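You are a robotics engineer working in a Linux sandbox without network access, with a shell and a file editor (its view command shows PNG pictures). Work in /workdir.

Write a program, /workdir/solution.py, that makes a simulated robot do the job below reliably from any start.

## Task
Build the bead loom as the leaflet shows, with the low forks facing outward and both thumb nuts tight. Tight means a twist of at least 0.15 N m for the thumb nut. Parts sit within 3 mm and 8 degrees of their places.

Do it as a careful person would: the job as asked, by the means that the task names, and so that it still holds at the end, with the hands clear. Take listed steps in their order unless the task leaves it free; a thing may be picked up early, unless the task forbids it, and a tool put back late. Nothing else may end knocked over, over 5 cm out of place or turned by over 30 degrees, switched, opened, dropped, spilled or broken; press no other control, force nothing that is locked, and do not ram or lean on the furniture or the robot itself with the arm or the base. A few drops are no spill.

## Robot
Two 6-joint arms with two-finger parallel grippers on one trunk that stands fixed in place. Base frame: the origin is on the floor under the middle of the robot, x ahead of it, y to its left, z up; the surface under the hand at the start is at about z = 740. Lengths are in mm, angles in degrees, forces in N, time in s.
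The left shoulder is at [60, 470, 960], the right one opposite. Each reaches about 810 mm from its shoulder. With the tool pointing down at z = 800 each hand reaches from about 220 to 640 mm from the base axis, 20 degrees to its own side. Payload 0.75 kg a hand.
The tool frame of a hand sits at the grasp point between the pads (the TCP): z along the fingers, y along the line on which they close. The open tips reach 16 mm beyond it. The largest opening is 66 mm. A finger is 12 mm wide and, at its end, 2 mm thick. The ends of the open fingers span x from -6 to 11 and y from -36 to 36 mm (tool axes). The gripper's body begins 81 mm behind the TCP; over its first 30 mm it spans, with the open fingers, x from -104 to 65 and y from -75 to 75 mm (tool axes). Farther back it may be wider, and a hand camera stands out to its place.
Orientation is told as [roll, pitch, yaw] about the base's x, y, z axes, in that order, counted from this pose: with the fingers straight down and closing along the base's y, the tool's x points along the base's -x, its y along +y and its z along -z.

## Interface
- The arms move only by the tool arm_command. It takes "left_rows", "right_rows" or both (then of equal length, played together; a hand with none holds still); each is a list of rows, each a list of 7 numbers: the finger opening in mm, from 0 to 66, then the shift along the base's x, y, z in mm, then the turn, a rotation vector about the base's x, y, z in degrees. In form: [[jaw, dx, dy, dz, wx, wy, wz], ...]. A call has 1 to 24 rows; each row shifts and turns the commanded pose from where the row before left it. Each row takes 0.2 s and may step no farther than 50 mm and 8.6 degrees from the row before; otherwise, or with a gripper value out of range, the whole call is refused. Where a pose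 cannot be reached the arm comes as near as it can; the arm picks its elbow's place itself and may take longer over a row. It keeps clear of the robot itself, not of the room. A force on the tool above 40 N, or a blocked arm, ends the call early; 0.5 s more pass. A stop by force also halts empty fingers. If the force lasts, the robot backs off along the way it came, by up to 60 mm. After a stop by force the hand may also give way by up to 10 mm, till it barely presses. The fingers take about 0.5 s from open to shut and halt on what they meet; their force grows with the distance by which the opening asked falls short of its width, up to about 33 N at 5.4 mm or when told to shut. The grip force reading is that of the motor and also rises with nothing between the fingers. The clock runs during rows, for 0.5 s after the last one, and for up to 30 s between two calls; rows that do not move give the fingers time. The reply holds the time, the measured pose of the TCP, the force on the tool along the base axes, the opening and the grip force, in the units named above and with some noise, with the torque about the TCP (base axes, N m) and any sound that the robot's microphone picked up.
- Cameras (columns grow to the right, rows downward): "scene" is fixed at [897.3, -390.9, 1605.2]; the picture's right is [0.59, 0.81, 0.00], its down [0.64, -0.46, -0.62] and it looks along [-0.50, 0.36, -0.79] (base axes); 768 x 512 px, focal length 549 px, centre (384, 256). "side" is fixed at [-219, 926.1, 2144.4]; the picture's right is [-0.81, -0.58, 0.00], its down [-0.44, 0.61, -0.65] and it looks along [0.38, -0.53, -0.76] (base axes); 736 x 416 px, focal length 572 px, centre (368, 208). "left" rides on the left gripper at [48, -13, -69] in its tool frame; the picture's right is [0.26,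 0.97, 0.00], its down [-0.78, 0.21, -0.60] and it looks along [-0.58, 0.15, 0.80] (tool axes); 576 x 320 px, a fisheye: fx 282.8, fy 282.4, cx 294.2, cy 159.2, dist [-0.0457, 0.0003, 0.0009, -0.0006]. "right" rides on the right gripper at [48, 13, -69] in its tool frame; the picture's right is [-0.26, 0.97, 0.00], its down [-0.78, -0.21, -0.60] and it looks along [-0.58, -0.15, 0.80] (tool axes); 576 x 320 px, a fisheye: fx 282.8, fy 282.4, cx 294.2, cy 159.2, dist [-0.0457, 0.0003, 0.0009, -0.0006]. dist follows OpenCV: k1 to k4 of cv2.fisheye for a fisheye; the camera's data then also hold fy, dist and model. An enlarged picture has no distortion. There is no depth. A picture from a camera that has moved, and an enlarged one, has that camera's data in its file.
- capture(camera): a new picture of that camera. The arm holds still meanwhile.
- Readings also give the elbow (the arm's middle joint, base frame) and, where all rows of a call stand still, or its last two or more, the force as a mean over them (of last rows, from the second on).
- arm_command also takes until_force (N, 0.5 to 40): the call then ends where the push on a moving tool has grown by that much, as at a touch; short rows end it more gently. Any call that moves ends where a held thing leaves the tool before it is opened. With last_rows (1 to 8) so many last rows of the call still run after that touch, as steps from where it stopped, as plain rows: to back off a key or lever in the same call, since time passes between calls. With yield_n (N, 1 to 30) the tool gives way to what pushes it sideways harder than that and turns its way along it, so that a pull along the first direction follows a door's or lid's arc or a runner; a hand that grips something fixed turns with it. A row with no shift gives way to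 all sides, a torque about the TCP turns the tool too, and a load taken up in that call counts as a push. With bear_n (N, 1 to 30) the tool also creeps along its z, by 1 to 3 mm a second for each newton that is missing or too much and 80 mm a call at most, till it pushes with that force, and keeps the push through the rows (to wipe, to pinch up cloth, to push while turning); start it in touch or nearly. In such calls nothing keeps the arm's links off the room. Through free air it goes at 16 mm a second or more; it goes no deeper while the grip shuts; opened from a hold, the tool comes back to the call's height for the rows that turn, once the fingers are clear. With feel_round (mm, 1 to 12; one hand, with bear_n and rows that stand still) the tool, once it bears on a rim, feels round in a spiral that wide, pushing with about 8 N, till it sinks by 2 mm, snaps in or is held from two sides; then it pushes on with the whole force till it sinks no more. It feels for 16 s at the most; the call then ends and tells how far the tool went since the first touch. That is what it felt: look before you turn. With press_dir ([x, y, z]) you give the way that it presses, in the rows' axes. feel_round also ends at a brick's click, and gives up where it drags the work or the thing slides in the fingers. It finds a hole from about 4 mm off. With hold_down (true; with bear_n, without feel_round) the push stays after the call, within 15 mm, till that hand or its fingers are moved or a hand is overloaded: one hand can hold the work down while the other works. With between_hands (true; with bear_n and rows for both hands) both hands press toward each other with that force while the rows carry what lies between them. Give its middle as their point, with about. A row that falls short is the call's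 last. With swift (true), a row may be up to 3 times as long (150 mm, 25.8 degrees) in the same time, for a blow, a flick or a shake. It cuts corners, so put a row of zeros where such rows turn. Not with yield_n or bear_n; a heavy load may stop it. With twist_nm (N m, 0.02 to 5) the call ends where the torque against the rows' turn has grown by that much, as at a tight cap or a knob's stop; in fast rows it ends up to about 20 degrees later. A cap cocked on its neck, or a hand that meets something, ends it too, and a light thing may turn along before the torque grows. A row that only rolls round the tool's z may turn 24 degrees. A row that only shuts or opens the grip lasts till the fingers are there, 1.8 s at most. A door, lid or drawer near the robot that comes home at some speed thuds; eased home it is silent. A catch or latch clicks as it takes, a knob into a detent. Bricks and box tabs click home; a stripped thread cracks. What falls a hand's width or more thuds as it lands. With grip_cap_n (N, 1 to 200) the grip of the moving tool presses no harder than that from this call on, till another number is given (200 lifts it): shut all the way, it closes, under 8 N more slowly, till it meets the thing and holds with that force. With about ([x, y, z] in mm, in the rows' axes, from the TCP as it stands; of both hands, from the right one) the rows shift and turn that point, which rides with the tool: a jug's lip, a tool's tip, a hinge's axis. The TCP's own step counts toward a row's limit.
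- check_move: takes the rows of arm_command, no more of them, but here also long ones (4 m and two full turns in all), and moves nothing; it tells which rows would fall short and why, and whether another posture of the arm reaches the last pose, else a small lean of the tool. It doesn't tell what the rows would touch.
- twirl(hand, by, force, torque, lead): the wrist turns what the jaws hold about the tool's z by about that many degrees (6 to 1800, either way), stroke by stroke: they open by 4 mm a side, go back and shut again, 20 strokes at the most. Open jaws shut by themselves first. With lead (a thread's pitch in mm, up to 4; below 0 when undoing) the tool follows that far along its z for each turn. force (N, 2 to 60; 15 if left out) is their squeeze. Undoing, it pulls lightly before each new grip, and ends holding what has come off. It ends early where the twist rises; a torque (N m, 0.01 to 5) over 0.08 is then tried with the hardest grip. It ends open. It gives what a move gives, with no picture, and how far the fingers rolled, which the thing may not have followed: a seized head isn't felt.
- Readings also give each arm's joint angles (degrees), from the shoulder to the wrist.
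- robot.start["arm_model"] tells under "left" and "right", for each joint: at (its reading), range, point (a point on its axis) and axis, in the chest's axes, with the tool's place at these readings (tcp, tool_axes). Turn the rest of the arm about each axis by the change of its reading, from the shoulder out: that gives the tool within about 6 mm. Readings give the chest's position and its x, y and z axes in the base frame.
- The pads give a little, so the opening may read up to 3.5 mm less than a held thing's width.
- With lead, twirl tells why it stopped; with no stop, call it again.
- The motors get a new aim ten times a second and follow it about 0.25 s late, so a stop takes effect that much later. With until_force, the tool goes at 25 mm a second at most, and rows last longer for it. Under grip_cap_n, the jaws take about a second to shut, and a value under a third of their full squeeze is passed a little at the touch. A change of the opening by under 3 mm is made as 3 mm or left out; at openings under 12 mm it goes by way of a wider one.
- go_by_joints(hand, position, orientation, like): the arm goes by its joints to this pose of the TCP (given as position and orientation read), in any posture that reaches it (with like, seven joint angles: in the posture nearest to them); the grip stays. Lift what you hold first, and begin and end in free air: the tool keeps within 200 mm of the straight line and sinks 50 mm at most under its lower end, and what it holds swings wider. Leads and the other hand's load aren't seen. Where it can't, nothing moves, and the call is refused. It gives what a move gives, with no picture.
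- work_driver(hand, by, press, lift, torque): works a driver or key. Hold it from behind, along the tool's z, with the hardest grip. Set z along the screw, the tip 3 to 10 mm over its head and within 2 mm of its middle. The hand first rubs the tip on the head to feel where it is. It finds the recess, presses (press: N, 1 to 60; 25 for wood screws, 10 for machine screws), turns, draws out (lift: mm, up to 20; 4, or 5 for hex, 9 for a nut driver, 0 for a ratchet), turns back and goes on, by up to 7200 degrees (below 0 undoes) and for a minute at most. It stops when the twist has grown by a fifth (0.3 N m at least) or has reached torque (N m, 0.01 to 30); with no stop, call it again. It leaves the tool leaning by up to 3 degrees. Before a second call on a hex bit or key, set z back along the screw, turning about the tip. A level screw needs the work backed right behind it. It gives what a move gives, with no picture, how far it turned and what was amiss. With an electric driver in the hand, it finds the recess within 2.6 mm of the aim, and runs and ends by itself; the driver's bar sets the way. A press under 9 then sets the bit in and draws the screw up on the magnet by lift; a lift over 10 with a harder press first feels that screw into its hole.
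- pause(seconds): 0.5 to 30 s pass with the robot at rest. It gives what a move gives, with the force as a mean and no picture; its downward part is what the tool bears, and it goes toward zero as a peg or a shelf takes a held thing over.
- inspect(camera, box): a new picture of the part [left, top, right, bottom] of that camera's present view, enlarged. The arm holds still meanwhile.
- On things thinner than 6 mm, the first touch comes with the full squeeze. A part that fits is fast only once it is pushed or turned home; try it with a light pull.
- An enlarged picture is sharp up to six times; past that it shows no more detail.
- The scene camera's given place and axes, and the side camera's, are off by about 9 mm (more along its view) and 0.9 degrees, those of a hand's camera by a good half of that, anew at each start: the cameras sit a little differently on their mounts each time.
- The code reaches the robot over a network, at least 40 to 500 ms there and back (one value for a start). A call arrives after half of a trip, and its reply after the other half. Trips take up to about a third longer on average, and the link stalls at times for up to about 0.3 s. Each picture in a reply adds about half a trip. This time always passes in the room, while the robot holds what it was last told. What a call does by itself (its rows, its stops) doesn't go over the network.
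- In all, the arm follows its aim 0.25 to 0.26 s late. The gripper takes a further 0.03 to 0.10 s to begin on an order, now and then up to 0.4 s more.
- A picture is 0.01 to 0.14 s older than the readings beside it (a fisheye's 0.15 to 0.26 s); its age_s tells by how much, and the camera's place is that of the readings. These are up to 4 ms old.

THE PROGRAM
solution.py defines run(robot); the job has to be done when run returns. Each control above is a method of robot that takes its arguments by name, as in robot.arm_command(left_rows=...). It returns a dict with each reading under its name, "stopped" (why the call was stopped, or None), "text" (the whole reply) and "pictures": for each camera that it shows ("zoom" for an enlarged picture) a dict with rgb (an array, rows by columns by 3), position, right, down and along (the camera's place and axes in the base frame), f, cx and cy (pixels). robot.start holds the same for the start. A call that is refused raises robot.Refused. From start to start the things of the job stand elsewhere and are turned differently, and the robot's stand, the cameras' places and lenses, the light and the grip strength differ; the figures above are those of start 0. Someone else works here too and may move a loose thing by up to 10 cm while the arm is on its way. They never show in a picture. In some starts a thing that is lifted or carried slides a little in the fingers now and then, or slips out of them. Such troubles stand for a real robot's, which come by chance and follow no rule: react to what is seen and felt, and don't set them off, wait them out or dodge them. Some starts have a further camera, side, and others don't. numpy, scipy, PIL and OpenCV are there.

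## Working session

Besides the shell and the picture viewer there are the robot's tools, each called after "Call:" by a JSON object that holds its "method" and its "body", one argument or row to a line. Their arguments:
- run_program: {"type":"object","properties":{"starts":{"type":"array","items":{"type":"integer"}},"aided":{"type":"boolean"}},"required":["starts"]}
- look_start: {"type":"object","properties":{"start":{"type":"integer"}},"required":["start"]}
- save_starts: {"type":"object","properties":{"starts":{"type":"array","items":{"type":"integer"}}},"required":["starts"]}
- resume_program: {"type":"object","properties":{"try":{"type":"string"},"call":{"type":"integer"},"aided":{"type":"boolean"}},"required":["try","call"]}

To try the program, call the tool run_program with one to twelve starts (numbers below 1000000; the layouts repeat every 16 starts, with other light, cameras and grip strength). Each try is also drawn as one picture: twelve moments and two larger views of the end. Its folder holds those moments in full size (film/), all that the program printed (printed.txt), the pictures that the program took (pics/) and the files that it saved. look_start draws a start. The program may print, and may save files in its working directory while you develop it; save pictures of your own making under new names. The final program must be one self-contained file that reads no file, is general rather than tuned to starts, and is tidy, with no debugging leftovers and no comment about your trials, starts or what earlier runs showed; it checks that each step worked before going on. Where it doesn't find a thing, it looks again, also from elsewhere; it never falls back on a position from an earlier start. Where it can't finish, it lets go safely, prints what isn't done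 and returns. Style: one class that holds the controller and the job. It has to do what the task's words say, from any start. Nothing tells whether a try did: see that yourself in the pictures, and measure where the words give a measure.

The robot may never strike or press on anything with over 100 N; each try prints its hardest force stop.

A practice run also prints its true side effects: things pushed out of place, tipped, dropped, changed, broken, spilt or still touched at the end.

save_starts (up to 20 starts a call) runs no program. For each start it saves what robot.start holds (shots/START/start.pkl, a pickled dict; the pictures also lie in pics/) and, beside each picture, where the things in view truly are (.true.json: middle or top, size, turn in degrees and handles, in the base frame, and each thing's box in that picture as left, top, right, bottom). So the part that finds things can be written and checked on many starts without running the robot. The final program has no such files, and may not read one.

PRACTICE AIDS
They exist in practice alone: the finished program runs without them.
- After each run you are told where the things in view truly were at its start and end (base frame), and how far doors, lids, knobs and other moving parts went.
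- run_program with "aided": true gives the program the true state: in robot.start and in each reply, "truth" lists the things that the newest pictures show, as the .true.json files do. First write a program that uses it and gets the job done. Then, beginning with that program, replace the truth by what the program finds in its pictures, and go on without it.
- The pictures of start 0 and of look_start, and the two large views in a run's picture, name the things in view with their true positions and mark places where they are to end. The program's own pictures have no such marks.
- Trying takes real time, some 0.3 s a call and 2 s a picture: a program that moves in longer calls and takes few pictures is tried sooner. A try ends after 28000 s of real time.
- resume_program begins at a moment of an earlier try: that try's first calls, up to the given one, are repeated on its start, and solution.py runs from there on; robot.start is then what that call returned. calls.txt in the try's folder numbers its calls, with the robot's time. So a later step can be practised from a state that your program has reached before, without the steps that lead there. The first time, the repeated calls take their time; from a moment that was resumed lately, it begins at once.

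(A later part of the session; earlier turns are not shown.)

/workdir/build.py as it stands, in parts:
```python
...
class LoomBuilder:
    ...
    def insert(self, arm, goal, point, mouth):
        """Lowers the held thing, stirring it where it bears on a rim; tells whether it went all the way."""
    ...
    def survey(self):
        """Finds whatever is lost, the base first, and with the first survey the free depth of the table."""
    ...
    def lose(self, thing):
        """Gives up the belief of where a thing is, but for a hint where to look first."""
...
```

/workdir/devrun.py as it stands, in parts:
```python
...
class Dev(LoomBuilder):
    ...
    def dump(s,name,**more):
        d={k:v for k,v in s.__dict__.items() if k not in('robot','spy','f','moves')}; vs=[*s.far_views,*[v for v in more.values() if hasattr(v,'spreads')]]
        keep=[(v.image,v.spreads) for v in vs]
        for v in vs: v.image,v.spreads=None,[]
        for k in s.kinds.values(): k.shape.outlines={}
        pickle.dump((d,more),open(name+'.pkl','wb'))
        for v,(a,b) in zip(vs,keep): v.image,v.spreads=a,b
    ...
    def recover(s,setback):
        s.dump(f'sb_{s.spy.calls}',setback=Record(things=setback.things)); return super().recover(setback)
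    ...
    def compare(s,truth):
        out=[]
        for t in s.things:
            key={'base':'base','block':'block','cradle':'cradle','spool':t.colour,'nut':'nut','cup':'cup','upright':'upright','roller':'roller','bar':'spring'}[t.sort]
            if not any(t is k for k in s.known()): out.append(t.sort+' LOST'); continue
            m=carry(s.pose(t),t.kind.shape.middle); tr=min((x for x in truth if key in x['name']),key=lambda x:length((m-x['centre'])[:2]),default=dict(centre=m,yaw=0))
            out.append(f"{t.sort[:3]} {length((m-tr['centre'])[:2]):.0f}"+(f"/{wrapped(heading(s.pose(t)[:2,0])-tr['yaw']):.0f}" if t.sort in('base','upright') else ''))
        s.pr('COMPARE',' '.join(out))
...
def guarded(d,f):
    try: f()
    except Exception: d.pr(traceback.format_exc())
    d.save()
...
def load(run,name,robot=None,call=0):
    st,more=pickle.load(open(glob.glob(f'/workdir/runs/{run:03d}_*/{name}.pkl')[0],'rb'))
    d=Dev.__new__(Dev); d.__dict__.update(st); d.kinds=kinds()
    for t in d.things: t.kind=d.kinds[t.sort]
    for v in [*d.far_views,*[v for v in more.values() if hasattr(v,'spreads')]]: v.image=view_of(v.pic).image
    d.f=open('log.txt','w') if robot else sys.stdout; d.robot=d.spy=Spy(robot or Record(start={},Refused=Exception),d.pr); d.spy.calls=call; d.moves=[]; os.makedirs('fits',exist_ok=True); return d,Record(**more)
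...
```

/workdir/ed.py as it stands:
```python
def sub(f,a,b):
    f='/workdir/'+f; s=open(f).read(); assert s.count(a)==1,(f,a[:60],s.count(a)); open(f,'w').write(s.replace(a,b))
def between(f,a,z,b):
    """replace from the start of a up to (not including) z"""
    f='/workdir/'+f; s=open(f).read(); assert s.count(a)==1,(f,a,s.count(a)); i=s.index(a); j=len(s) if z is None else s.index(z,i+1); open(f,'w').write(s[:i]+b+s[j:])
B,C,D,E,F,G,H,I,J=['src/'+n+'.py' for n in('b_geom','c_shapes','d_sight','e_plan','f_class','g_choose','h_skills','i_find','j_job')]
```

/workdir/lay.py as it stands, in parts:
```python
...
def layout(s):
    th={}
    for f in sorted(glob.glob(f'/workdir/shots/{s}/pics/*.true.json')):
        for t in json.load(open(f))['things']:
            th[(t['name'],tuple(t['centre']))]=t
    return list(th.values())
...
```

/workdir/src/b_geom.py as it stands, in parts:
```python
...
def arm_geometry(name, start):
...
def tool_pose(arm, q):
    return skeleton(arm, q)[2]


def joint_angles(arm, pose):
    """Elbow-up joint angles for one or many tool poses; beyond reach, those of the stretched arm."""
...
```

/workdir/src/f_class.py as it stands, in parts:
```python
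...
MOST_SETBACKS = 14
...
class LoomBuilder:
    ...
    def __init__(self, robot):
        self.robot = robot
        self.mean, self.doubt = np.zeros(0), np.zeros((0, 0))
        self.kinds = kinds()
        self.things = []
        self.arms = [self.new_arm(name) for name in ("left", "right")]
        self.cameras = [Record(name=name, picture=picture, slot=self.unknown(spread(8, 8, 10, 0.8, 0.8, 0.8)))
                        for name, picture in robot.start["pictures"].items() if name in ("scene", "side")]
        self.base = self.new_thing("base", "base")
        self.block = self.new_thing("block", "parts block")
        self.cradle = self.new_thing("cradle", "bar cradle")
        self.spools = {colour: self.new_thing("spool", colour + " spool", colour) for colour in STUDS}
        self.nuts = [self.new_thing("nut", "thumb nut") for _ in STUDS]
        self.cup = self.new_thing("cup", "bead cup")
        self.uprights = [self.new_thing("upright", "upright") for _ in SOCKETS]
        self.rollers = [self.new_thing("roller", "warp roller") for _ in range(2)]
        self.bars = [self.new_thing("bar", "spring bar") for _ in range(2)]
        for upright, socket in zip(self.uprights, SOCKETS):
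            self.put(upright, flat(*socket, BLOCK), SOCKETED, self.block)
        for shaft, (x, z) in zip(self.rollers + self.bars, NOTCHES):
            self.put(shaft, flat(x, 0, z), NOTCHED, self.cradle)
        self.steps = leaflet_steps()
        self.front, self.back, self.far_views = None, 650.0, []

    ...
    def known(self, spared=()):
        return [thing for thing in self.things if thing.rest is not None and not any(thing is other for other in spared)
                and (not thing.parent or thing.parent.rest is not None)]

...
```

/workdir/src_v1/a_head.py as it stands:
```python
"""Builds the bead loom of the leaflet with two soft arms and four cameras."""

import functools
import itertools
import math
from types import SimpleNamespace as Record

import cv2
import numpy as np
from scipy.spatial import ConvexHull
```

```bash
cd /workdir && cat src/i_find.py src/j_job.py; cat devrun.py; cat solution.py; cat dev.py | head -30; cat res.sh lg.sh lf.sh mk.sh
```

```text
    # ----------------------------------------------------------------------- finding things

    def peek(self, point, spin=0, lean=10, arms=None, height=140):
        """A view of a place on the table from the hand that gets there best, with the fingers open."""
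        obstacles, options = self.obstacles(), []
        for arm, slant, turn in itertools.product(arms or self.arms, range(-30, 61, 10), (0, 90, -90, 180)):
            axes = about_z(heading(point - arm.shoulder)) @ about_y(-slant) @ about_z(spin + turn) @ TOOL_DOWN
            pose = frame(np.r_[point[:2], TABLE + 15] + axes[:, 2] / axes[2, 2] * (height - 15), axes)
            cost = strain(arm, pose) + ((slant - lean) / 25) ** 2 + abs(turn) / 45
            if cost < np.inf:
                options.append((cost + max(30 - self.clearance(arm, pose, 66, obstacles), 0) ** 2 / 20, arm, pose))
        if not options:
            return None
        _, arm, pose = min(options, key=lambda option: option[0])
        arm.jaw = 66.0
        self.travel(arm, pose, 1)
        return self.look(arm)

    def overview(self):
        """Enlarged views of the whole table from the fixed cameras, with the arms out of the way."""
        if not self.far_views:
            for arm in self.arms:
                self.park(arm)
            views = [self.look_from(camera, np.array(list(itertools.product((230, 730), (y - 210, y + 210), (TABLE, TABLE + 40)))))
                     for camera in self.cameras for y in (0, 340, -340)]
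            self.far_views = [view for view in views if view]
            for view in self.far_views if self.base.rest is not None else []:
                self.observe(view, self.base)
        return self.far_views

    def ground(self, thing, centre, radius, step):
        """A grid of places round a centre, on the table or on the flat top on which a part would come to lie there."""
        x, y = np.meshgrid(*[np.arange(max(middle - radius, low), min(middle + radius, high), step)
                             for middle, (low, high) in zip(centre, WORK_AREA)])
        places = np.c_[x.ravel(), y.ravel(), np.full(x.size, TABLE)]
        for other in self.known():
            pose = self.pose(other)
            for box in other.kind.shape.bulks if other.sort in ("base", "block", "cradle", "spool") and pose[2, 2] > 0.99 else []:
                beside = distances(carry(inverse(pose), places) * (1, 1, 0) + UP * box[2], box[None])
                if thing.kind.grips:
                    places[beside < 0, 2] = np.maximum(places[beside < 0, 2], pose[2, 3] + box[2] + box[5])
                else:
                    places = places[beside > 40]
        return places

    def match(self, view, thing, centre, radius, tumbled=False):
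        """The best fits to a view of a lost thing round a centre, at rest on a flat top or else leaning on something."""
        shape, blockers = self.family(thing)[1], self.blockers(view, [])
        step, view.pose = float(np.clip(shape.radius / 9, 4, 12)), self.viewpoint(view, self.mean)
        places, eye = self.ground(thing, centre, radius, step), view.pose[:3, 3]
        places = places[inside(view, project(view, places), 8)]
        if thing.kind.grips:
            twins = [solid for other in self.known() if other.sort == thing.sort
                     for solid in placed(other.kind.shape.solids, self.pose(other))]
            middles = places + UP * 10
            places = places[~(hidden(middles, eye, blockers) | hidden(middles + unit(middles - eye) * 90, eye, twins))]
        if not len(places):
            return []
        turn = 0.9 * step / shape.radius / RADIAN
        leeway = spread(6, 6, 9, 9, 9, 9) if tumbled else spread(step, step, 0.3, 0.2, 0.2, turn)
        stances = tumbles(thing.kind) if tumbled else [
            flat(0, 0, 0, yaw) @ rest for rest in thing.kind.rests[:1 if thing.last is None else None]
            for yaw in yaws(thing.kind, rest, turn)]
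        starts = proposals(view, shape, np.array(stances), places, step, 10 + min(len(stances) // 10, 50))
        rough = sorted((refine(view, shape, pose, pose, leeway, blockers, 6.0) for pose in starts), key=credit)
        fits = []
        for guess in rough[-4:]:
            fit = self.sight(view, shape, lambda mean: guess.pose, blockers, leeway)
            fit.leeway, fit.middle = leeway, carry(fit.pose, shape.middle)
            fit.rest = fit.pose if tumbled else nudged(guess.start, twist_between(guess.start, fit.pose) * (1, 1, 0, 0, 0, 1))
            if not thing.colour or thread_colour(view, fit.pose) == thing.colour:
                fits.append(fit)
        return fits

    def hints(self, thing):
        """Places that are worth a close look for a lost thing, each with the radius to search."""
        if thing.last is not None:
            yield carry(thing.last, thing.kind.shape.middle), 130
        fits = [fit for view in self.overview() for fit in self.match(view, thing, (0, 0), 1000) if credit(fit) > thing.kind.sure]
        middles = np.array([fit.middle for fit in fits])
        backing = [sum(credit(other) - thing.kind.sure for other in fits if length(other.middle - fit.middle) < 12) for fit in fits]
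        for index in distinct(middles, np.add(backing, [credit(fit) for fit in fits]), 40, 4) if fits else []:
            yield middles[index], 55
        for x, y in itertools.product((340, 580), (0, 200, -200, 400, -400)):
            yield np.array([x, y, TABLE]), 170

    def find(self, thing):
        """Searches for a thing until a close view shows it beyond doubt."""
        for centre, radius in self.hints(thing):
            view = self.peek(centre, height=140 if thing.kind.grips else 190)
            if view and self.recognise(view, thing, centre, radius):
                return
        raise Setback(f"the {thing.name} is not found")

    def recognise(self, view, thing, centre, radius):
        """Takes the thing into the belief if the view shows it: where it last was, or elsewhere round the centre."""
        for other in self.known():
            if not other.kind.grips and length(self.pose(other)[:3, 3] - centre) < 260:
                self.observe(view, other)
        parent, least = thing.parent, thing.kind.sure + BEYOND_DOUBT
        if thing.last is not None and length(thing.last[:2, 3] - centre[:2]) < radius:
            self.put(thing, inverse(self.pose(parent)) @ thing.last if parent else thing.last, SEATED if parent else STANDING, parent)
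            if self.observe(view, thing, least):
                return True
        for tumbled in (False, True) if thing.kind.grips and thing.last is not None else (False,):
            thing.rest = None
            fit = max(self.match(view, thing, centre, radius, tumbled), key=credit, default=None)
            if fit and credit(fit) > least:
                parent = self.base if thing.kind.grips and gaps(self.stand(), fit.middle[None])[0] < 0 else None
                self.put(thing, inverse(self.pose(parent)) @ fit.rest if parent else fit.rest, fit.leeway * 4, parent)
                if self.observe(view, thing) and (thing.last is None or self.seen_again(thing)):
                    return True
        thing.rest = None
        return False

    def seen_again(self, thing):
        """Tells whether a view from the other side bears out where the thing is believed."""
        view = self.peek(carry(self.pose(thing), thing.kind.shape.middle), 150, 20)
        return not view or self.observe(view, thing, thing.kind.sure + BEYOND_DOUBT / 2)

    def calibrate(self, arm):
        """Learns the arm's errors by looking at the base from several sides."""
        centre = self.pose(self.base)[:3, 3] + (-20, -60 * arm.side, 0)
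        seen = 0
        for spin, lean, height in ((0, 30, 170), (80, 10, 150), (-80, 20, 150), (170, 30, 150), (40, 20, 170), (-40, 30, 170)):
            view = self.peek(centre, spin, lean, [arm], height)
            seen += bool(view) and self.observe(view, self.base)
            arm.calibrated = seen >= 3 and arm.gauged
            if arm.calibrated:
                return
        raise Setback(f"the {arm.name} camera does not show the base and the fingers clearly", self.base)

    def survey(self):
        """Finds whatever is lost, the base first, and with the first survey the free depth of the table."""
        for thing in self.things:
            if thing.rest is None:
                self.find(thing)
            for arm in self.arms:
                if not arm.calibrated:
                    self.calibrate(arm)
                    for view in self.far_views:
                        self.observe(view, self.base)
        if self.front is None:
            spans = np.concatenate([carry(self.pose(thing), thing.kind.shape.edges[:, :3])[:, 0] for thing in self.things])
            self.front, self.back = min(300.0, spans.min() - 5), max(self.back, spans.max() + 20)

    # ----------------------------------------------------------------------- the job

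    def candidates(self, seat):
        return [thing for thing in self.things if (thing.sort, thing.colour) == (seat.sort, seat.colour) and not thing.done]

    def sits_in(self, thing, seat, above=0.0):
        """Whether the thing is in its seat, or at most so far above it."""
        off = inverse(self.pose(self.base) @ seat.pose) @ self.pose(thing)
        shift = off[:3, 3] - UP * np.clip(off[2, 3], 0, above)
        cosine = {None: min(off[0, 0], off[2, 2]), 1: abs(off[1, 1]), 2: off[2, 2]}[thing.kind.axis]
        return length(shift) < 2.8 and cosine > math.cos(7 * RADIAN)

    def fill(self, seat):
        """Brings a part to the seat, by as many moves as it takes."""
        for _ in range(6):
            for thing in self.candidates(seat):
                if thing.sort == "nut" and self.sits_in(thing, seat, seat.depth - 2):
                    self.run_down(thing)
                if self.sits_in(thing, seat):
                    seat.thing, thing.done = thing, True
                    self.put(thing, seat.pose, SOCKETED, self.base)
                    return
            self.carry_out(self.next_move(self.candidates(seat), seat))
        raise Setback(f"the {self.candidates(seat)[0].name} does not get to its place", *self.candidates(seat))

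    def difficulty(self, seat):
        """How hard a seat is to reach; one with a part already at it comes before all others."""
        if any(self.sits_in(thing, seat, seat.depth) for thing in self.candidates(seat)):
            return np.inf
        sort, place = self.kinds[seat.sort], self.pose(self.base) @ seat.pose
        return min(99, *[grip_costs(arm, [place], sort.grips, sort.turns).min() for arm in self.arms])

    def assemble(self):
        """Follows the leaflet; within a step the hardest seat goes first, while the others leave it room."""
        for step in self.steps:
            while any(not seat.thing for seat in step):
                self.fill(max((seat for seat in step if not seat.thing), key=self.difficulty))

    def check(self):
        """Looks whether every part still sits in its seat."""
        self.far_views = []
        views = list(self.overview())
        for seat in (seat for step in self.steps for seat in step):
            thing = seat.thing
            if not any(self.observe(view, thing, thing.kind.sure + BEYOND_DOUBT) for view in views[::-1]):
                view = self.peek(carry(self.pose(thing), thing.kind.shape.middle), height=170)
                if view:
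                    self.expect(view, thing)
                    views.append(view)
            if not self.sits_in(thing, seat):
                raise Setback(f"the {thing.name} has left its place", thing)

    # ----------------------------------------------------------------------- setbacks

    def lose(self, thing):
        """Gives up the belief of where a thing is, but for a hint where to look first."""
        if thing.rest is not None and (not thing.parent or thing.parent.rest is not None):
            thing.last = self.pose(thing)
        if thing.holder:
            thing.holder.held, thing.holder = None, None
        thing.rest, thing.done = None, False
        for seat in (seat for step in self.steps for seat in step if seat.thing is thing):
            seat.thing = None

    def draw_back(self, arm):
        """Takes a hand that is near the work straight up, after opening it unless it holds something."""
        if arm.adrift:
            self.take_aim(arm)
        height = TABLE + 150 - self.tool(arm)[2, 3]
        if height > 10:
            if not arm.held:
                self.ease(arm)
                self.set_jaw(arm, arm.opening + 15 if arm.opening > 4 else arm.jaw)
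            self.rise(arm, height)

    def set_down(self, arm):
        """Puts what the hand holds on a free spot, feeling for the top, as it may lie otherwise than believed."""
        thing = arm.held
        moves = (self.route(thing, self.free_berths(thing, rests)) for rests in (thing.kind.rests[:1], thing.kind.rests))
        move = next((move for move in moves if move.cost < np.inf), None)
        if move:
            goal = self.berth(move.parent, move.pose).place @ move.grip.pose
            self.travel(arm, shifted(goal, UP * 45))
        else:
            goal = shifted(self.tool(arm), UP * (TABLE + 16 - self.tool(arm)[2, 3]))
        self.steer(arm, shifted(goal, UP * 25))
        self.lower(arm, shifted(goal, -UP * 2), np.zeros(3), 0)
        self.unload(arm)
        self.set_jaw(arm, arm.opening + 15)
        self.lose(thing)
        self.draw_back(arm)

    def recover(self, setback):
        """Frees the hands, and finds whatever is not known."""
        self.far_views = []
        for thing in reversed(setback.things):
            self.lose(thing)
        self.loosen(self.base.slot, spread(1.5, 1.5, 0.01, 0.01, 0.01, 0.5))
        for arm in self.arms:
            self.draw_back(arm)
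        for arm in self.arms:
            if arm.held:
                self.set_down(arm)

    def undone(self):
        return ([f"{seat.colour or ''} {seat.sort} not in its place".strip() for step in self.steps for seat in step if not seat.thing]
                + [f"thumb nut tight by only {nut.twist:.2f} N m" for nut in self.nuts if nut.done and nut.twist < TIGHT])

    def build(self):
        setback = Setback("")
        for _ in range(MOST_SETBACKS):
            try:
                self.recover(setback)
                self.survey()
                self.bring_base_near()
                self.assemble()
                self.check()
                break
            except Setback as trouble:
                setback = trouble
                self.report(f"Setback: {trouble}.")
        for arm in self.arms:
            self.park(arm)
        self.report("Not done: " + "; ".join(self.undone()) if self.undone() else "The loom is built.")

    @staticmethod
    def report(text):
        print(text)


def run(robot):
    LoomBuilder(robot).build()
from dev import *
import traceback,os
class Spy:
    """Wraps the robot: counts calls and pictures, keeps odd reply lines."""
    def __init__(s,robot,pr): s.robot=robot; s.start=robot.start; s.Refused=robot.Refused; s.pr=pr; s.calls=0; s.npic=0; s.last=robot.start; s.truth=robot.start.get('truth'); s.hist=[]
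    def __getattr__(s,name):
        f=getattr(s.robot,name)
        def call(**kw):
            r=f(**kw); s.calls+=1
            if name in('inspect','capture'): s.npic+=1; s.pic=list(r['pictures'].values())[0]
            if 'left_position' in r: s.last=r
            if r.get('truth'): s.truth=r['truth']
            ex=[l for l in r['text'].split('\n') if l and not l.startswith(('left_','right_','chest','t:','truth')) and 'joints allow' not in l]
            if name not in('inspect','capture') and (ex or r.get('stopped')): s.pr('  !!',name,r.get('stopped'),ex)
            return r
        return call
class Dev(LoomBuilder):
    verbose=1
    def __init__(s,robot):
        s.f=open('log.txt','w'); s.spy=Spy(robot,s.pr); s.nfit=0; s.moves=[]; os.makedirs('fits',exist_ok=True); s.label=''
        super().__init__(s.spy)
    def pr(s,*a): print(f'[{s.spy.calls}]',*a,file=s.f,flush=True)
    def observe(s,view,thing,*a,**k):
        s.label=thing.name+('(held)' if thing.holder else ''); r=super().observe(view,thing,*a,**k); s.label=''; return r
    def look(s,arm):
        v=super().look(arm); v.n=s.spy.npic; v.pic=s.spy.pic; return v
    def look_from(s,cam,box):
        v=super().look_from(cam,box)
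        if v: v.n=s.spy.npic; v.pic=s.spy.pic
        return v
    def match(s,view,thing,centre,radius,tumbled=False):
        s.quiet=True; t=time.time(); fits=super().match(view,thing,centre,radius,tumbled); s.quiet=False; fits=sorted(fits,key=lambda f:-credit(f))
        s.pr(f'  match {thing.name} pic{view.n} {"close" if view.arm else "far"}{" tumbled"*tumbled} {time.time()-t:.0f}s',*[f'{credit(f):.2f}@{f.middle[0]:.0f},{f.middle[1]:.0f},{f.middle[2]-TABLE:.0f}/{heading(f.pose[:2,0]):.0f}/t{angle_between(f.pose[:3,2],UP):.0f}' for f in fits])
        return fits
    def recognise(s,view,thing,centre,radius):
        s.dump(f'rec_{view.n}',view=view,thing=thing,centre=centre,radius=radius); r=super().recognise(view,thing,centre,radius); s.pr('RECOG',thing.name,r,centre.round(),radius); return r
    def dump(s,name,**more):
        d={k:v for k,v in s.__dict__.items() if k not in('robot','spy','f','moves')}; vs=[*s.far_views,*[v for v in more.values() if hasattr(v,'spreads')]]
        keep=[(v.image,v.spreads) for v in vs]
        for v in vs: v.image,v.spreads=None,[]
        for k in s.kinds.values(): k.shape.outlines={}
        pickle.dump((d,more),open(name+'.pkl','wb'))
        for v,(a,b) in zip(vs,keep): v.image,v.spreads=a,b
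    def sight(s,view,shape,where,blockers,*a):
        f=super().sight(view,shape,where,blockers,*a)
        if not hasattr(view,'n'): view.n=s.spy.npic; view.pic=s.spy.pic
        if getattr(s,'quiet',0): return f
        s.nfit+=1
        s.pr(f'  fit{s.nfit} pic{view.n} {s.label} score {f.score:.2f} n {f.count} sur {f.surprise:.1f}',f.twist.round(1))
        cv2.imwrite(f'fits/{s.nfit:03d}.jpg',draw(view,[(shape,f.pose,blockers)],text=f'{s.nfit} {s.label} {f.score:.2f}'),[cv2.IMWRITE_JPEG_QUALITY,92])
        pickle.dump(dict(n=view.n,pic={k:v for k,v in view.pic.items() if k!='rgb'},pose=view.pose,shape=Record(**dict(vars(shape),outlines={})),expected=where(s.mean),doubt=f.doubt,bl=blockers,fit=f.pose,score=f.score,label=s.label),open(f'fits/{s.nfit:03d}.pkl','wb'))
        return f
    def play(s,arm,aims,rest=0,**k):
        r=super().play(arm,aims,rest,**k); L=s.spy.last
        s.moves.append(dict(call=s.spy.calls,h=arm.name,aim=arm.aim,q=arm.q,centre=arm.centre,T=s.tool(arm),F=L[arm.name+'_force'],M=L[arm.name+'_moment'],w=arm.opening)); return r
    def settle(s,arm,goal,point,height,tol):
        c=s.spy.calls
        try: super().settle(arm,goal,point,height,tol)
        finally: s.pr('  settle',round(height,1),np.round(s.miss(arm,goal,point),2),'rot',twist_between(goal,s.tool(arm))[3:].round(1),s.spy.calls-c,'calls')
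    def lower(s,arm,goal,point,mouth):
        c=s.spy.calls; r=super().lower(arm,goal,point,mouth); s.pr('  lower',np.round(s.miss(arm,goal,point),2),'F',arm.force,s.spy.calls-c,'calls'); return r
    def stir(s,arm,goal,point,radius):
        super().stir(arm,goal,point,radius); s.pr('  STIR',radius,np.round(s.miss(arm,goal,point),2))
    def carry_out(s,m):
        checkpoint(s); s.pr('MOVE',m.thing.name,s.pose(m.thing)[:3,3].round(),m.arm.name,'lean',m.grip.lean,'w',m.grip.width,'cost',round(m.cost,1),'to','seat' if m.seat else 'base' if m.parent else 'table',m.pose[:3,3].round()); return super().carry_out(m)
    def pull(s,p):
        checkpoint(s); s.pr('PULL',p.arm.name,p.handle,s.stand().round(1),'->',p.track[-1].round(1)); r=super().pull(p); s.pr('  pulled',s.stand().round(1)); return r
    def sits_in(s,thing,seat,above=0.):
        r=super().sits_in(thing,seat,above); off=inverse(s.pose(s.base)@seat.pose)@s.pose(thing)
        if length(off[:3,3])<15 and not above: s.pr('  sits',thing.name,r,off[:3,3].round(1),'tilt',round(angle_between(off[:3,thing.kind.axis or 2]*np.sign(off[1,1] if thing.kind.axis==1 else 1),np.eye(3)[thing.kind.axis or 2]),1))
        return r
    def recover(s,setback):
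        s.dump(f'sb_{s.spy.calls}',setback=Record(things=setback.things)); return super().recover(setback)
    def stroke(s,arm,nut,angle,**k):
        r=super().stroke(arm,nut,angle,**k); s.pr('  stroke',angle,r,'q6',round(arm.q[5]),'M',round(arm.twist,2),'w',arm.opening,'g',s.spy.last[arm.name+'_grip_force'],'off',carry(inverse(s.tool(arm)),s.pose(nut)[:3,3]).round(1),'z',round(s.pose(nut)[2,3]-TABLE,1)); return r
    def tighten(s,arm,nut):
        r=super().tighten(arm,nut); s.pr('  tighten',np.array(r).T.round(2).tolist()); return r
    def report(s,t): s.pr('REPORT',t); print(t)
    def snap(s,P,rad,tag,cams=None):
        for cam in s.cameras:
            if cams and cam.name not in cams: continue
            p=cam.picture; v=Record(pose=nudged(camera_pose(p),s.mean[cam.slot]),f=p['f'],centre=np.array([p['cx'],p['cy']]))
            u=project(v,np.array(P,float)); h=p['f']*rad/length(P-v.pose[:3,3]); H,W=p['rgb'].shape[:2]
            b=[max(0,u[0]-h*1.4),max(0,u[1]-h),min(W,u[0]+h*1.4),min(H,u[1]+h)]
            if b[2]-b[0]>20 and b[3]-b[1]>20:
                im=s.spy.inspect(camera=cam.name,box=[int(x) for x in b])['pictures']['zoom']['rgb'][...,::-1].copy(); cv2.putText(im,f'{s.spy.calls} {tag}',(4,20),0,.7,(255,255,0),2); cv2.imwrite(f'snap_{s.spy.npic:03d}_{tag}.jpg',im)
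    def from_truth(s):
        tr=s.spy.start['truth']; T=lambda n:[t for t in tr if n in t['name']]; D=spread(3,3,.05,.02,.02,1.5)
        def at(t): return flat(*t['centre'][:2],TABLE,t['yaw'])
        s.put(s.base,at(T('base')[0]),spread(1,1,.05,.02,.02,.5))
        u=T('upright'); c=np.mean([t['centre'] for t in u],0); s.put(s.block,flat(*c[:2],TABLE,u[0]['yaw'])@flat(-4,0,0),D)
        u=T('roller')+T('spring'); c=np.mean([t['centre'] for t in u],0); s.put(s.cradle,flat(*c[:2],TABLE,u[0]['yaw']),D)
        for c,th in s.spools.items(): s.put(th,at(T(c)[0]),D)
        for th,t in zip(s.nuts,T('nut')): s.put(th,at(t),D)
        s.put(s.cup,at(T('cup')[0]),D)
        near=[s.pose(t)[0,3]-t.kind.size for t in s.things if not t.parent and t.kind.grips]
        s.front=min(300,min(near)-5); s.back=max(650,max(carry(s.pose(t),t.kind.shape.edges[:,:3])[:,0].max() for t in s.things)+20)
    def compare(s,truth):
        out=[]
        for t in s.things:
            key={'base':'base','block':'block','cradle':'cradle','spool':t.colour,'nut':'nut','cup':'cup','upright':'upright','roller':'roller','bar':'spring'}[t.sort]
            if not any(t is k for k in s.known()): out.append(t.sort+' LOST'); continue
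            m=carry(s.pose(t),t.kind.shape.middle); tr=min((x for x in truth if key in x['name']),key=lambda x:length((m-x['centre'])[:2]),default=dict(centre=m,yaw=0))
            out.append(f"{t.sort[:3]} {length((m-tr['centre'])[:2]):.0f}"+(f"/{wrapped(heading(s.pose(t)[:2,0])-tr['yaw']):.0f}" if t.sort in('base','upright') else ''))
        s.pr('COMPARE',' '.join(out))
    def save(s):
        pickle.dump(dict(moves=s.moves,mean=s.mean),open('log.pkl','wb'))
        for a in s.arms: s.pr(a.name,'zeros',s.mean[a.zeros],'mount',s.mean[a.mount],'eye',s.mean[a.eye])
        for t in s.known(): s.pr(t.name,s.pose(t)[:3,3].round(1),rotation_vector(s.pose(t)[:3,:3]).round(1))
def guarded(d,f):
    try: f()
    except Exception: d.pr(traceback.format_exc())
    d.save()
def checkpoint(d):
    far,d.far_views=d.far_views,[]; d.dump(f'ck_{d.spy.calls}'); d.far_views=far
def load(run,name,robot=None,call=0):
    st,more=pickle.load(open(glob.glob(f'/workdir/runs/{run:03d}_*/{name}.pkl')[0],'rb'))
    d=Dev.__new__(Dev); d.__dict__.update(st); d.kinds=kinds()
    for t in d.things: t.kind=d.kinds[t.sort]
    for v in [*d.far_views,*[v for v in more.values() if hasattr(v,'spreads')]]: v.image=view_of(v.pic).image
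    d.f=open('log.txt','w') if robot else sys.stdout; d.robot=d.spy=Spy(robot or Record(start={},Refused=Exception),d.pr); d.spy.calls=call; d.moves=[]; os.makedirs('fits',exist_ok=True); return d,Record(**more)
def restore(robot,run,call): return load(run,f'ck_{call}',robot,call)[0]
import sys; sys.path.insert(0,'/workdir')
from devrun import *
from lay import layout
def run(robot):
    d=Dev(robot)
    def job():
        try: d.survey()
        finally: d.compare(layout(int(os.getcwd().split('start')[-1])%16))
    guarded(d,job)
import sys,pickle,glob,json,time; sys.path.insert(0,'/workdir')
_src=''.join(open(_f).read() for _f in sorted(glob.glob('/workdir/src/*.py'))); exec(compile(_src,'/workdir/build.py','exec'))
from mont import mont
np.set_printoptions(precision=2,suppress=True,linewidth=190)
def read_pose(r,h):
    a=r[h+'_orientation']; return frame(r[h+'_position'],about_z(a[2])@about_y(a[1])@about_x(a[0])@TOOL_DOWN)
def P(run,n): return pickle.load(open(glob.glob(f'/workdir/runs/{run:03d}_*')[0]+f'/p{n:03d}.pkl','rb'))
def bgr(view): return np.clip(np.exp(view.image)-25,0,255).astype('u1')[...,::-1].copy()
def draw(view,items,im=None,k=1,text=''):
    if im is None: im=cv2.resize(bgr(view),None,fx=k,fy=k,interpolation=cv2.INTER_CUBIC)
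    for shape,pose,bl,*c in items:
        p,t=contours(view,shape,pose,bl)
        if not len(p): continue
        px,n=imaged(view,pose,p,t); o,m=edge_offsets(view,px,n,1.2)
        for u,mm in zip(px,m):
            cv2.circle(im,tuple(int(round(((x+.5)*k-.5)*16)) for x in u),int(16*1.0),c[0] if c else ((0,255,0) if mm>.4 else (255,0,255)),-1,cv2.LINE_AA,4)
    if text: cv2.putText(im,text,(4,16),0,.5,(0,0,0),3); cv2.putText(im,text,(4,16),0,.5,(255,255,0),1)
    return im
def rectify(view,pose,x0,x1,y0,y1,res,grid=10):
    xs=np.arange(x0,x1,res); ys=np.arange(y1,y0,-res); X,Y=np.meshgrid(xs,ys)
    im=sample(bgr(view),project(view,carry(pose,np.stack([X,Y,0*X],-1))))
    if grid:
        o=im.copy()
        for x in range(int(np.ceil(x0/grid))*grid,int(x1)+1,grid):
            c=int(round((x-x0)/res)); cv2.line(o,(c,0),(c,len(ys)),(255,255,0)); cv2.putText(im,str(x),(c+2,12),0,.4,(255,0,0))
        for y in range(int(np.ceil(y0/grid))*grid,int(y1)+1,grid):
            c=int(round((y1-y)/res)); cv2.line(o,(0,c),(len(xs),c),(255,255,0)); cv2.putText(im,str(y),(2,c-2),0,.4,(255,0,0))
        im=cv2.addWeighted(im,.7,o,.3,0)
    return im
from scipy.optimize import least_squares
#!/bin/bash
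# res.sh run call 'job code'
cat > /workdir/solution.py <<F
import sys; sys.path.insert(0,'/workdir')
from devrun import *
def run(robot):
    d=restore(robot,$1,$2)
    def job():
        ${3:-d.bring_base_near(); d.assemble()}
        for a in d.arms: d.park(a)
    guarded(d,job)
F
cd /workdir; sh mk.sh; python3 -c "import solution" && echo ok
#!/bin/bash
cat $(ls -d /workdir/runs/* | tail -${1:-1} | head -1)/log.txt
#!/bin/bash
# filtered log: lf.sh [n-th last run]
/workdir/lg.sh $1 | cut -c1-170 | awk '(!/ fit/ || ($0 ~ /sur ([4-9]|[0-9][0-9])/) || /score 0\.[0-5]/) && !/^ *[~^]+$/ && !/File "(\/workdir\/devrun|solution)/'
cat /workdir/src/*.py > /workdir/build.py
```

```bash
cd /workdir && sed -n 62,152p src/f_class.py; cat > t_ja.py <<'E'
from dev import *
st=pickle.load(open('shots/0/start.pkl','rb'))
old={}
src=open('src_v1/a_head.py').read()+open('src_v1/b_geom.py').read(); exec(src,old)
rng=np.random.default_rng(0)
for n in('left','right'):
    a=arm_geometry(n,st); print(a.bend,a.limits)
    q=rng.uniform((-60,-30,0,-100,10,-170),(60,60,100,100,110,170),(300,6))
    P=np.array([tool_pose(a,x) for x in q])
    r=joint_angles(a,P); o=np.array([old['joint_angles'](a,p) for p in P]); s=np.array([joint_angles(a,p) for p in P])
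    print(abs(r-o).max(),abs(s-o).max()); bad=abs(r-q).max(1)>1e-3; print(bad.sum(),q[bad][:5],r[bad][:5])
E
python3 t_ja.py
```

```text
    def unknown(self, doubt):
        """Adds six unknowns to the belief and gives their indices."""
        slot = np.arange(6) + len(self.mean)
        self.mean, self.doubt = np.r_[self.mean, np.zeros(6)], np.pad(self.doubt, (0, 6))
        self.loosen(slot, doubt)
        return slot

    def loosen(self, slot, doubt, memory=1.0):
        """Adds doubt to six unknowns, of whose past value only the given share is kept."""
        self.mean[slot] *= memory
        self.doubt[slot] *= memory
        self.doubt[:, slot] *= memory
        self.doubt[np.ix_(slot, slot)] += doubt

    def new_arm(self, name):
        start = self.robot.start
        arm = arm_geometry(name, start)
        arm.zeros = self.unknown(spread(1.0, 0.9, 1.1, 3.5, 2.5, 3.0))
        arm.mount = self.unknown(spread(5, 5, 5, 0.3, 0.3, 0.3))
        arm.eye = self.unknown(spread(5, 5, 7, 0.6, 0.6, 0.6))
        arm.slack = self.unknown(SLACK)
        arm.read = read_pose(start, name)
        arm.q = joint_angles(arm, arm.read)
        arm.aim = joint_angles(arm, frame(arm.read[:3, 3] + UP * 6, TOOL_DOWN))
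        arm.centre, arm.sag, arm.looked = arm.aim - arm.q, 0.0, arm.q
        arm.jaw = arm.opening = start[name + "_width"]
        arm.lens, arm.tips, arm.gauged, arm.calibrated = None, [], False, False
        arm.held, arm.width, arm.free, arm.adrift = None, 0.0, None, False
        return arm

    def new_thing(self, sort, name, colour=None):
        thing = Record(name=name, sort=sort, colour=colour, kind=self.kinds[sort], slot=self.unknown(np.eye(6)), rest=None,
                       last=None, parent=None, holder=None, done=False, twist=0.0)
        self.things.append(thing)
        return thing

    def put(self, thing, rest, doubt, parent=None, holder=None):
        """Believes anew that the thing rests at this pose: on the table, on a parent or in a hand."""
        if thing.holder:
            thing.holder.held = None
        if holder:
            holder.held = thing
        thing.rest, thing.parent, thing.holder = rest, parent, holder
        self.loosen(thing.slot, doubt, 0.0)

    def tool(self, arm, q=None, mean=None):
        """Where the tool truly is when the joints read q."""
        mean = self.mean if mean is None else mean
        pose = tool_pose(arm, (arm.q if q is None else q) + mean[arm.zeros])
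        return nudged(self.mounting(arm, mean) @ pose, mean[arm.slack])

    @staticmethod
    def mounting(arm, mean):
        return nudged(frame(arm.shoulder), mean[arm.mount]) @ frame(-arm.shoulder)

    def readings_for(self, arm, pose):
        """What the joints read when the tool truly is at the pose."""
        bare = inverse(self.mounting(arm, self.mean)) @ nudged(pose, -self.mean[arm.slack])
        return joint_angles(arm, bare) - self.mean[arm.zeros]

    def pose(self, thing, mean=None):
        own = self.own_pose(thing, mean)
        if thing.holder:
            return self.tool(thing.holder, None, mean) @ own
        return self.pose(thing.parent, mean) @ own if thing.parent else own

    def own_pose(self, thing, mean=None):
        """The pose of a thing in the frame of the hand that holds it or of the parent that bears it."""
        return nudged(thing.rest, (self.mean if mean is None else mean)[thing.slot])

    def family(self, thing):
        """The parts that the thing's sockets or notches hold in place, and the shape that they make with it."""
        parts = [other for other in self.things if other.parent is thing and other.rest is not None
                 and (thing is not self.base or other.done and other.sort == "upright")]
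        if not parts:
            return parts, thing.kind.shape
        return parts, assembly([(thing.kind.shape, np.eye(4))] + [(part.kind.shape, self.own_pose(part)) for part in parts])

    def known(self, spared=()):
        return [thing for thing in self.things if thing.rest is not None and not any(thing is other for other in spared)
                and (not thing.parent or thing.parent.rest is not None)]

    # ----------------------------------------------------------------------- looking

    def look(self, arm):
        """A view from a hand's camera."""
        view = view_of(self.robot.inspect(camera=arm.name, box=WIDE_LENS)["pictures"]["zoom"])
        if arm.lens is None:
            arm.lens = inverse(arm.read) @ view.pose
        memory = math.exp(-length(arm.q - arm.looked) / 40)
11.227463015172097 [[-175. -104.    2. -175. -105. -175.]
 [ 175.   70.  178.  175.  126.  175.]]
7.442935157087049e-13 7.442935157087049e-13
52 [[ 16.44  -5.72   4.1  -96.69  91.33 140.34]
 [-24.03   8.04   2.83 -75.14  77.06  50.04]
 [-11.45 -12.13   9.08  16.07  39.87  58.48]
 [ 51.29  57.11   1.47  72.73 108.12 155.45]
 [-11.22  51.9    4.31  64.54  51.54 112.13]] [[  16.44  -12.78   18.36  -96.48   92.15  147.49]
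 [ -24.03   -0.27   19.62  -77.19   75.03   58.53]
 [ 168.55  -10.32   13.38 -163.93   39.87   58.48]
 [  51.29   47.45   20.98   69.95  104.96  145.72]
 [ -11.22   45.04   18.15   69.92   48.83  103.74]]
11.227459423079306 [[-175. -104.    2. -175. -105. -175.]
 [ 175.   70.  178.  175.  126.  175.]]
3.851141627819743e-12 3.851141627819743e-12
40 [[ -52.5    20.27    1.84  -14.32   51.53 -140.95]
 [ -50.15   22.83    0.41   46.34   46.86  -80.64]
 [  -0.95  -27.25   40.58   -1.68   95.63   60.37]
 [ -17.73  -13.41    4.52  -34.3    16.28 -110.19]
 [  59.     19.47    9.88   70.32   53.01   45.97]] [[ -52.5    10.97   20.62  -16.69   42.39 -137.48]
 [ -50.15   12.13   22.04   55.34   39.92  -92.97]
 [ 179.05  -24.26   40.58  177.95  125.27   59.34]
 [ 162.27   -9.04   17.93  145.7    16.28 -110.19]
 [  59.     18.14   12.57   71.29   52.56   44.36]]
```

```bash
cd /workdir && sed -n 150,178p src/f_class.py; cat > /tmp/e.py <<'E'
from ed import *
between(J,"    def build(self):","    @staticmethod",'''    def attempt(self, steps, tries):
        """Goes through the steps, from the first again after each setback; tells whether it got to the end."""
        for _ in range(tries):
            try:
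                self.recover()
                for step in steps:
                    step()
                return True
            except Setback as setback:
                self.doubted = setback.things
                self.report(f"Setback: {setback}.")
            except self.robot.Refused as refusal:
                self.report(f"Refused: {refusal}")
                for arm in self.arms:
                    arm.adrift = True
        return False

    def build(self):
        checked = self.attempt([self.survey, self.bring_base_near, self.assemble, self.check], MOST_SETBACKS)
        self.attempt([functools.partial(self.park, arm) for arm in self.arms], 3)
        undone = self.undone() or ([] if checked else ["the last check"])
        self.report("Not done: " + "; ".join(undone) if undone else "The loom is built.")

''')
sub(J,'''    def recover(self, setback):
        """Frees the hands, and finds whatever is not known."""
        self.far_views = []
        for thing in reversed(setback.things):
            self.lose(thing)
''','''    def recover(self):
        """Gives up what the last setback left in doubt, and frees the hands."""
        for thing in reversed(self.doubted):
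            self.lose(thing)
        self.far_views, self.doubted = [], ()
''')
sub(F,"self.front, self.back, self.far_views = None, 650.0, []","self.front, self.back, self.far_views, self.doubted = None, 650.0, [], ()")
E
python3 - <<'E'
import sys; sys.path.insert(0,'/workdir'); exec(open('/tmp/e.py').read())
s=open('/workdir/devrun.py').read()
s=s.replace("""    def recover(s,setback):
        s.dump(f'sb_{s.spy.calls}',setback=Record(things=setback.things)); return super().recover(setback)""","""    def recover(s):
        s.dump(f'sb_{s.spy.calls}'); return super().recover()""")
s=s.replace("    def report(s,t):","""    def survey(s):
        super().survey()
        if not hasattr(s,'compared'):
            from lay import layout
            s.compared=1; s.compare(layout(int(os.getcwd().split('start')[-1])%16))
    def report(s,t):""")
open('/workdir/devrun.py','w').write(s)
E
cat > sol_dev.py <<'E'
import sys; sys.path.insert(0,'/workdir')
from devrun import *
def run(robot):
    d=Dev(robot)
    guarded(d,d.build)
E
cp sol_dev.py solution.py; sh mk.sh; python3 -c "import solution" && echo ok
```

```text
        if arm.lens is None:
            arm.lens = inverse(arm.read) @ view.pose
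        memory = math.exp(-length(arm.q - arm.looked) / 40)
        self.loosen(arm.slack, SLACK * (1 - memory ** 2), memory)
        arm.looked = arm.q
        view.arm, view.q, view.limbs = arm, arm.q, self.limbs(arm)
        if not arm.gauged and arm.opening > 64:
            self.see_fingers(view)
        return view

    def look_from(self, camera, corners):
        """An enlarged view from a fixed camera that takes in these points, or None if it sees none of them."""
        whole = view_of(camera.picture)
        pixels = project(whole, corners).clip(0, whole.image.shape[1::-1]).astype(int)
        if np.ptp(pixels, axis=0).min() < 30:
            return None
        view = view_of(self.robot.inspect(camera=camera.name, box=np.r_[pixels.min(0), pixels.max(0)].tolist())["pictures"]["zoom"])
        view.arm, view.camera, view.given, view.limbs = None, camera, view.pose, self.limbs(None)
        return view

    def viewpoint(self, view, mean):
        if view.arm:
            return self.tool(view.arm, view.q, mean) @ nudged(view.arm.lens, mean[view.arm.eye])
        return nudged(view.given, mean[view.camera.slot])

    def limbs(self, looking):
        """The solids of both hands, and of the arms but the one that looks."""
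        solids, corners = [], np.array(list(itertools.product((-32, 32), repeat=3)))
        for arm in self.arms:
ok
```

Call:
{"method": "run_program", "body": {
  "starts": [16,17]
}}

```text
start 16: the program ran to its end; ended at 670 s after 478 calls; force stops 0; side effects: w loom nut is still touched; picture: runs/040_start16/film.png
truly, at the start (base frame, mm): loom base middle [461.0, -3.0, 773.0], turned 83.0 degrees; loom upright middle [520.0, 392.0, 790.0], turned -61.0 degrees; loom upright middle [457.0, 357.0, 790.0], turned -61.0 degrees; loom upright middle [566.0, 308.0, 790.0], turned -61.0 degrees; loom upright middle [503.0, 273.0, 790.0], turned -61.0 degrees; warp roller middle [518.0, -223.0, 761.0], turned -90.0 degrees; spring bar middle [518.0, -273.0, 759.0], turned -90.0 degrees; warp roller middle [518.0, -323.0, 761.0], turned -90.0 degrees; spring bar middle [518.0, -373.0, 759.0], turned -90.0 degrees; teal thread spool middle [373.0, 280.0, 758.0], turned 102.0 degrees; red thread spool middle [341.0, -236.0, 758.0], turned 41.0 degrees; bead cup middle [347.0, -462.0, 754.0], turned -54.0 degrees; thumb nut middle [357.0, 335.0, 746.0], turned 87.0 degrees; thumb nut middle [309.0, -163.0, 746.0], turned -71.0 degrees; parts block middle [509.0, 336.0, 749.0], turned -61.0 degrees; bar cradle middle [518.0, -299.0, 751.0], turned -90.0 degrees
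truly, at the end (base frame, mm): loom base middle [376.0, 124.0, 773.0], turned 101.0 degrees; loom upright middle [520.0, 392.0, 790.0], turned -61.0 degrees; loom upright middle [457.0, 357.0, 790.0], turned -61.0 degrees; loom upright middle [566.0, 308.0, 790.0], turned -61.0 degrees; loom upright middle [503.0, 273.0, 790.0], turned -61.0 degrees; warp roller middle [518.0, -223.0, 761.0], turned -90.0 degrees; spring bar middle [518.0, -273.0, 759.0], turned -90.0 degrees; warp roller middle [518.0, -323.0, 761.0], turned -90.0 degrees; spring bar middle [518.0, -373.0, 759.0], turned -90.0 degrees; teal thread spool middle [451.0, 69.0, 778.0], turned 145.0 degrees; red thread spool middle [437.0, 134.0, 778.0], turned 160.0 degrees; bead cup middle [347.0, -462.0, 754.0], turned -54.0 degrees; thumb nut middle [450.0, 69.0, 802.0], turned -172.0 degrees; thumb nut middle [303.0, 41.0, 877.0], turned -3.0 degrees; parts block middle [509.0, 336.0, 749.0], turned -61.0 degrees; bar cradle middle [518.0, -299.0, 751.0], turned -90.0 degrees
Setback: the teal spool is not seen where it should be.
Setback: the thumb nut has left the fingers.
Setback: the base is not seen where it should be.

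start 17: the program ran to its end; ended at 1251 s after 901 calls; force stops 0; side effects: none; picture: runs/040_start17/film.png
truly, at the start (base frame, mm): loom base middle [465.0, 56.0, 773.0], turned 71.0 degrees; loom upright middle [485.0, 403.0, 790.0], turned -113.0 degrees; loom upright middle [419.0, 431.0, 790.0], turned -113.0 degrees; loom upright middle [448.0, 315.0, 790.0], turned -113.0 degrees; loom upright middle [381.0, 342.0, 790.0], turned -113.0 degrees; warp roller middle [511.0, -214.0, 761.0], turned -86.0 degrees; spring bar middle [514.0, -264.0, 759.0], turned -86.0 degrees; warp roller middle [517.0, -314.0, 761.0], turned -86.0 degrees; spring bar middle [521.0, -364.0, 759.0], turned -86.0 degrees; teal thread spool middle [276.0, 166.0, 758.0], turned -124.0 degrees; red thread spool middle [307.0, -426.0, 758.0], turned -23.0 degrees; bead cup middle [366.0, -365.0, 754.0], turned 90.0 degrees; thumb nut middle [300.0, 396.0, 746.0], turned -93.0 degrees; thumb nut middle [303.0, -209.0, 746.0], turned 19.0 degrees; parts block middle [435.0, 376.0, 749.0], turned -113.0 degrees
truly, at the end (base frame, mm): loom base middle [374.0, -14.0, 773.0], turned 73.0 degrees; loom upright middle [334.0, 130.0, 792.0], turned 73.0 degrees; loom upright middle [430.0, 101.0, 792.0], turned 73.0 degrees; loom upright middle [358.0, -141.0, 792.0], turned -107.0 degrees; loom upright middle [262.0, -112.0, 792.0], turned -107.0 degrees; warp roller middle [385.0, 129.0, 791.0], turned -107.0 degrees; spring bar middle [379.0, 99.0, 827.0], turned -107.0 degrees; warp roller middle [307.0, -138.0, 791.0], turned -107.0 degrees; spring bar middle [315.0, -110.0, 827.0], turned -107.0 degrees; teal thread spool middle [414.0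, -96.0, 778.0], turned -156.0 degrees; red thread spool middle [433.0, -34.0, 778.0], turned -113.0 degrees; bead cup middle [451.0, 32.0, 767.0], turned -84.0 degrees; thumb nut middle [414.0, -97.0, 802.0], turned 97.0 degrees; thumb nut middle [433.0, -34.0, 802.0], turned 130.0 degrees; parts block middle [434.0, 377.0, 749.0], turned -113.0 degrees; white earring box middle [372.0, -768.0, 753.0], turned -94.0 degrees
The loom is built.
```

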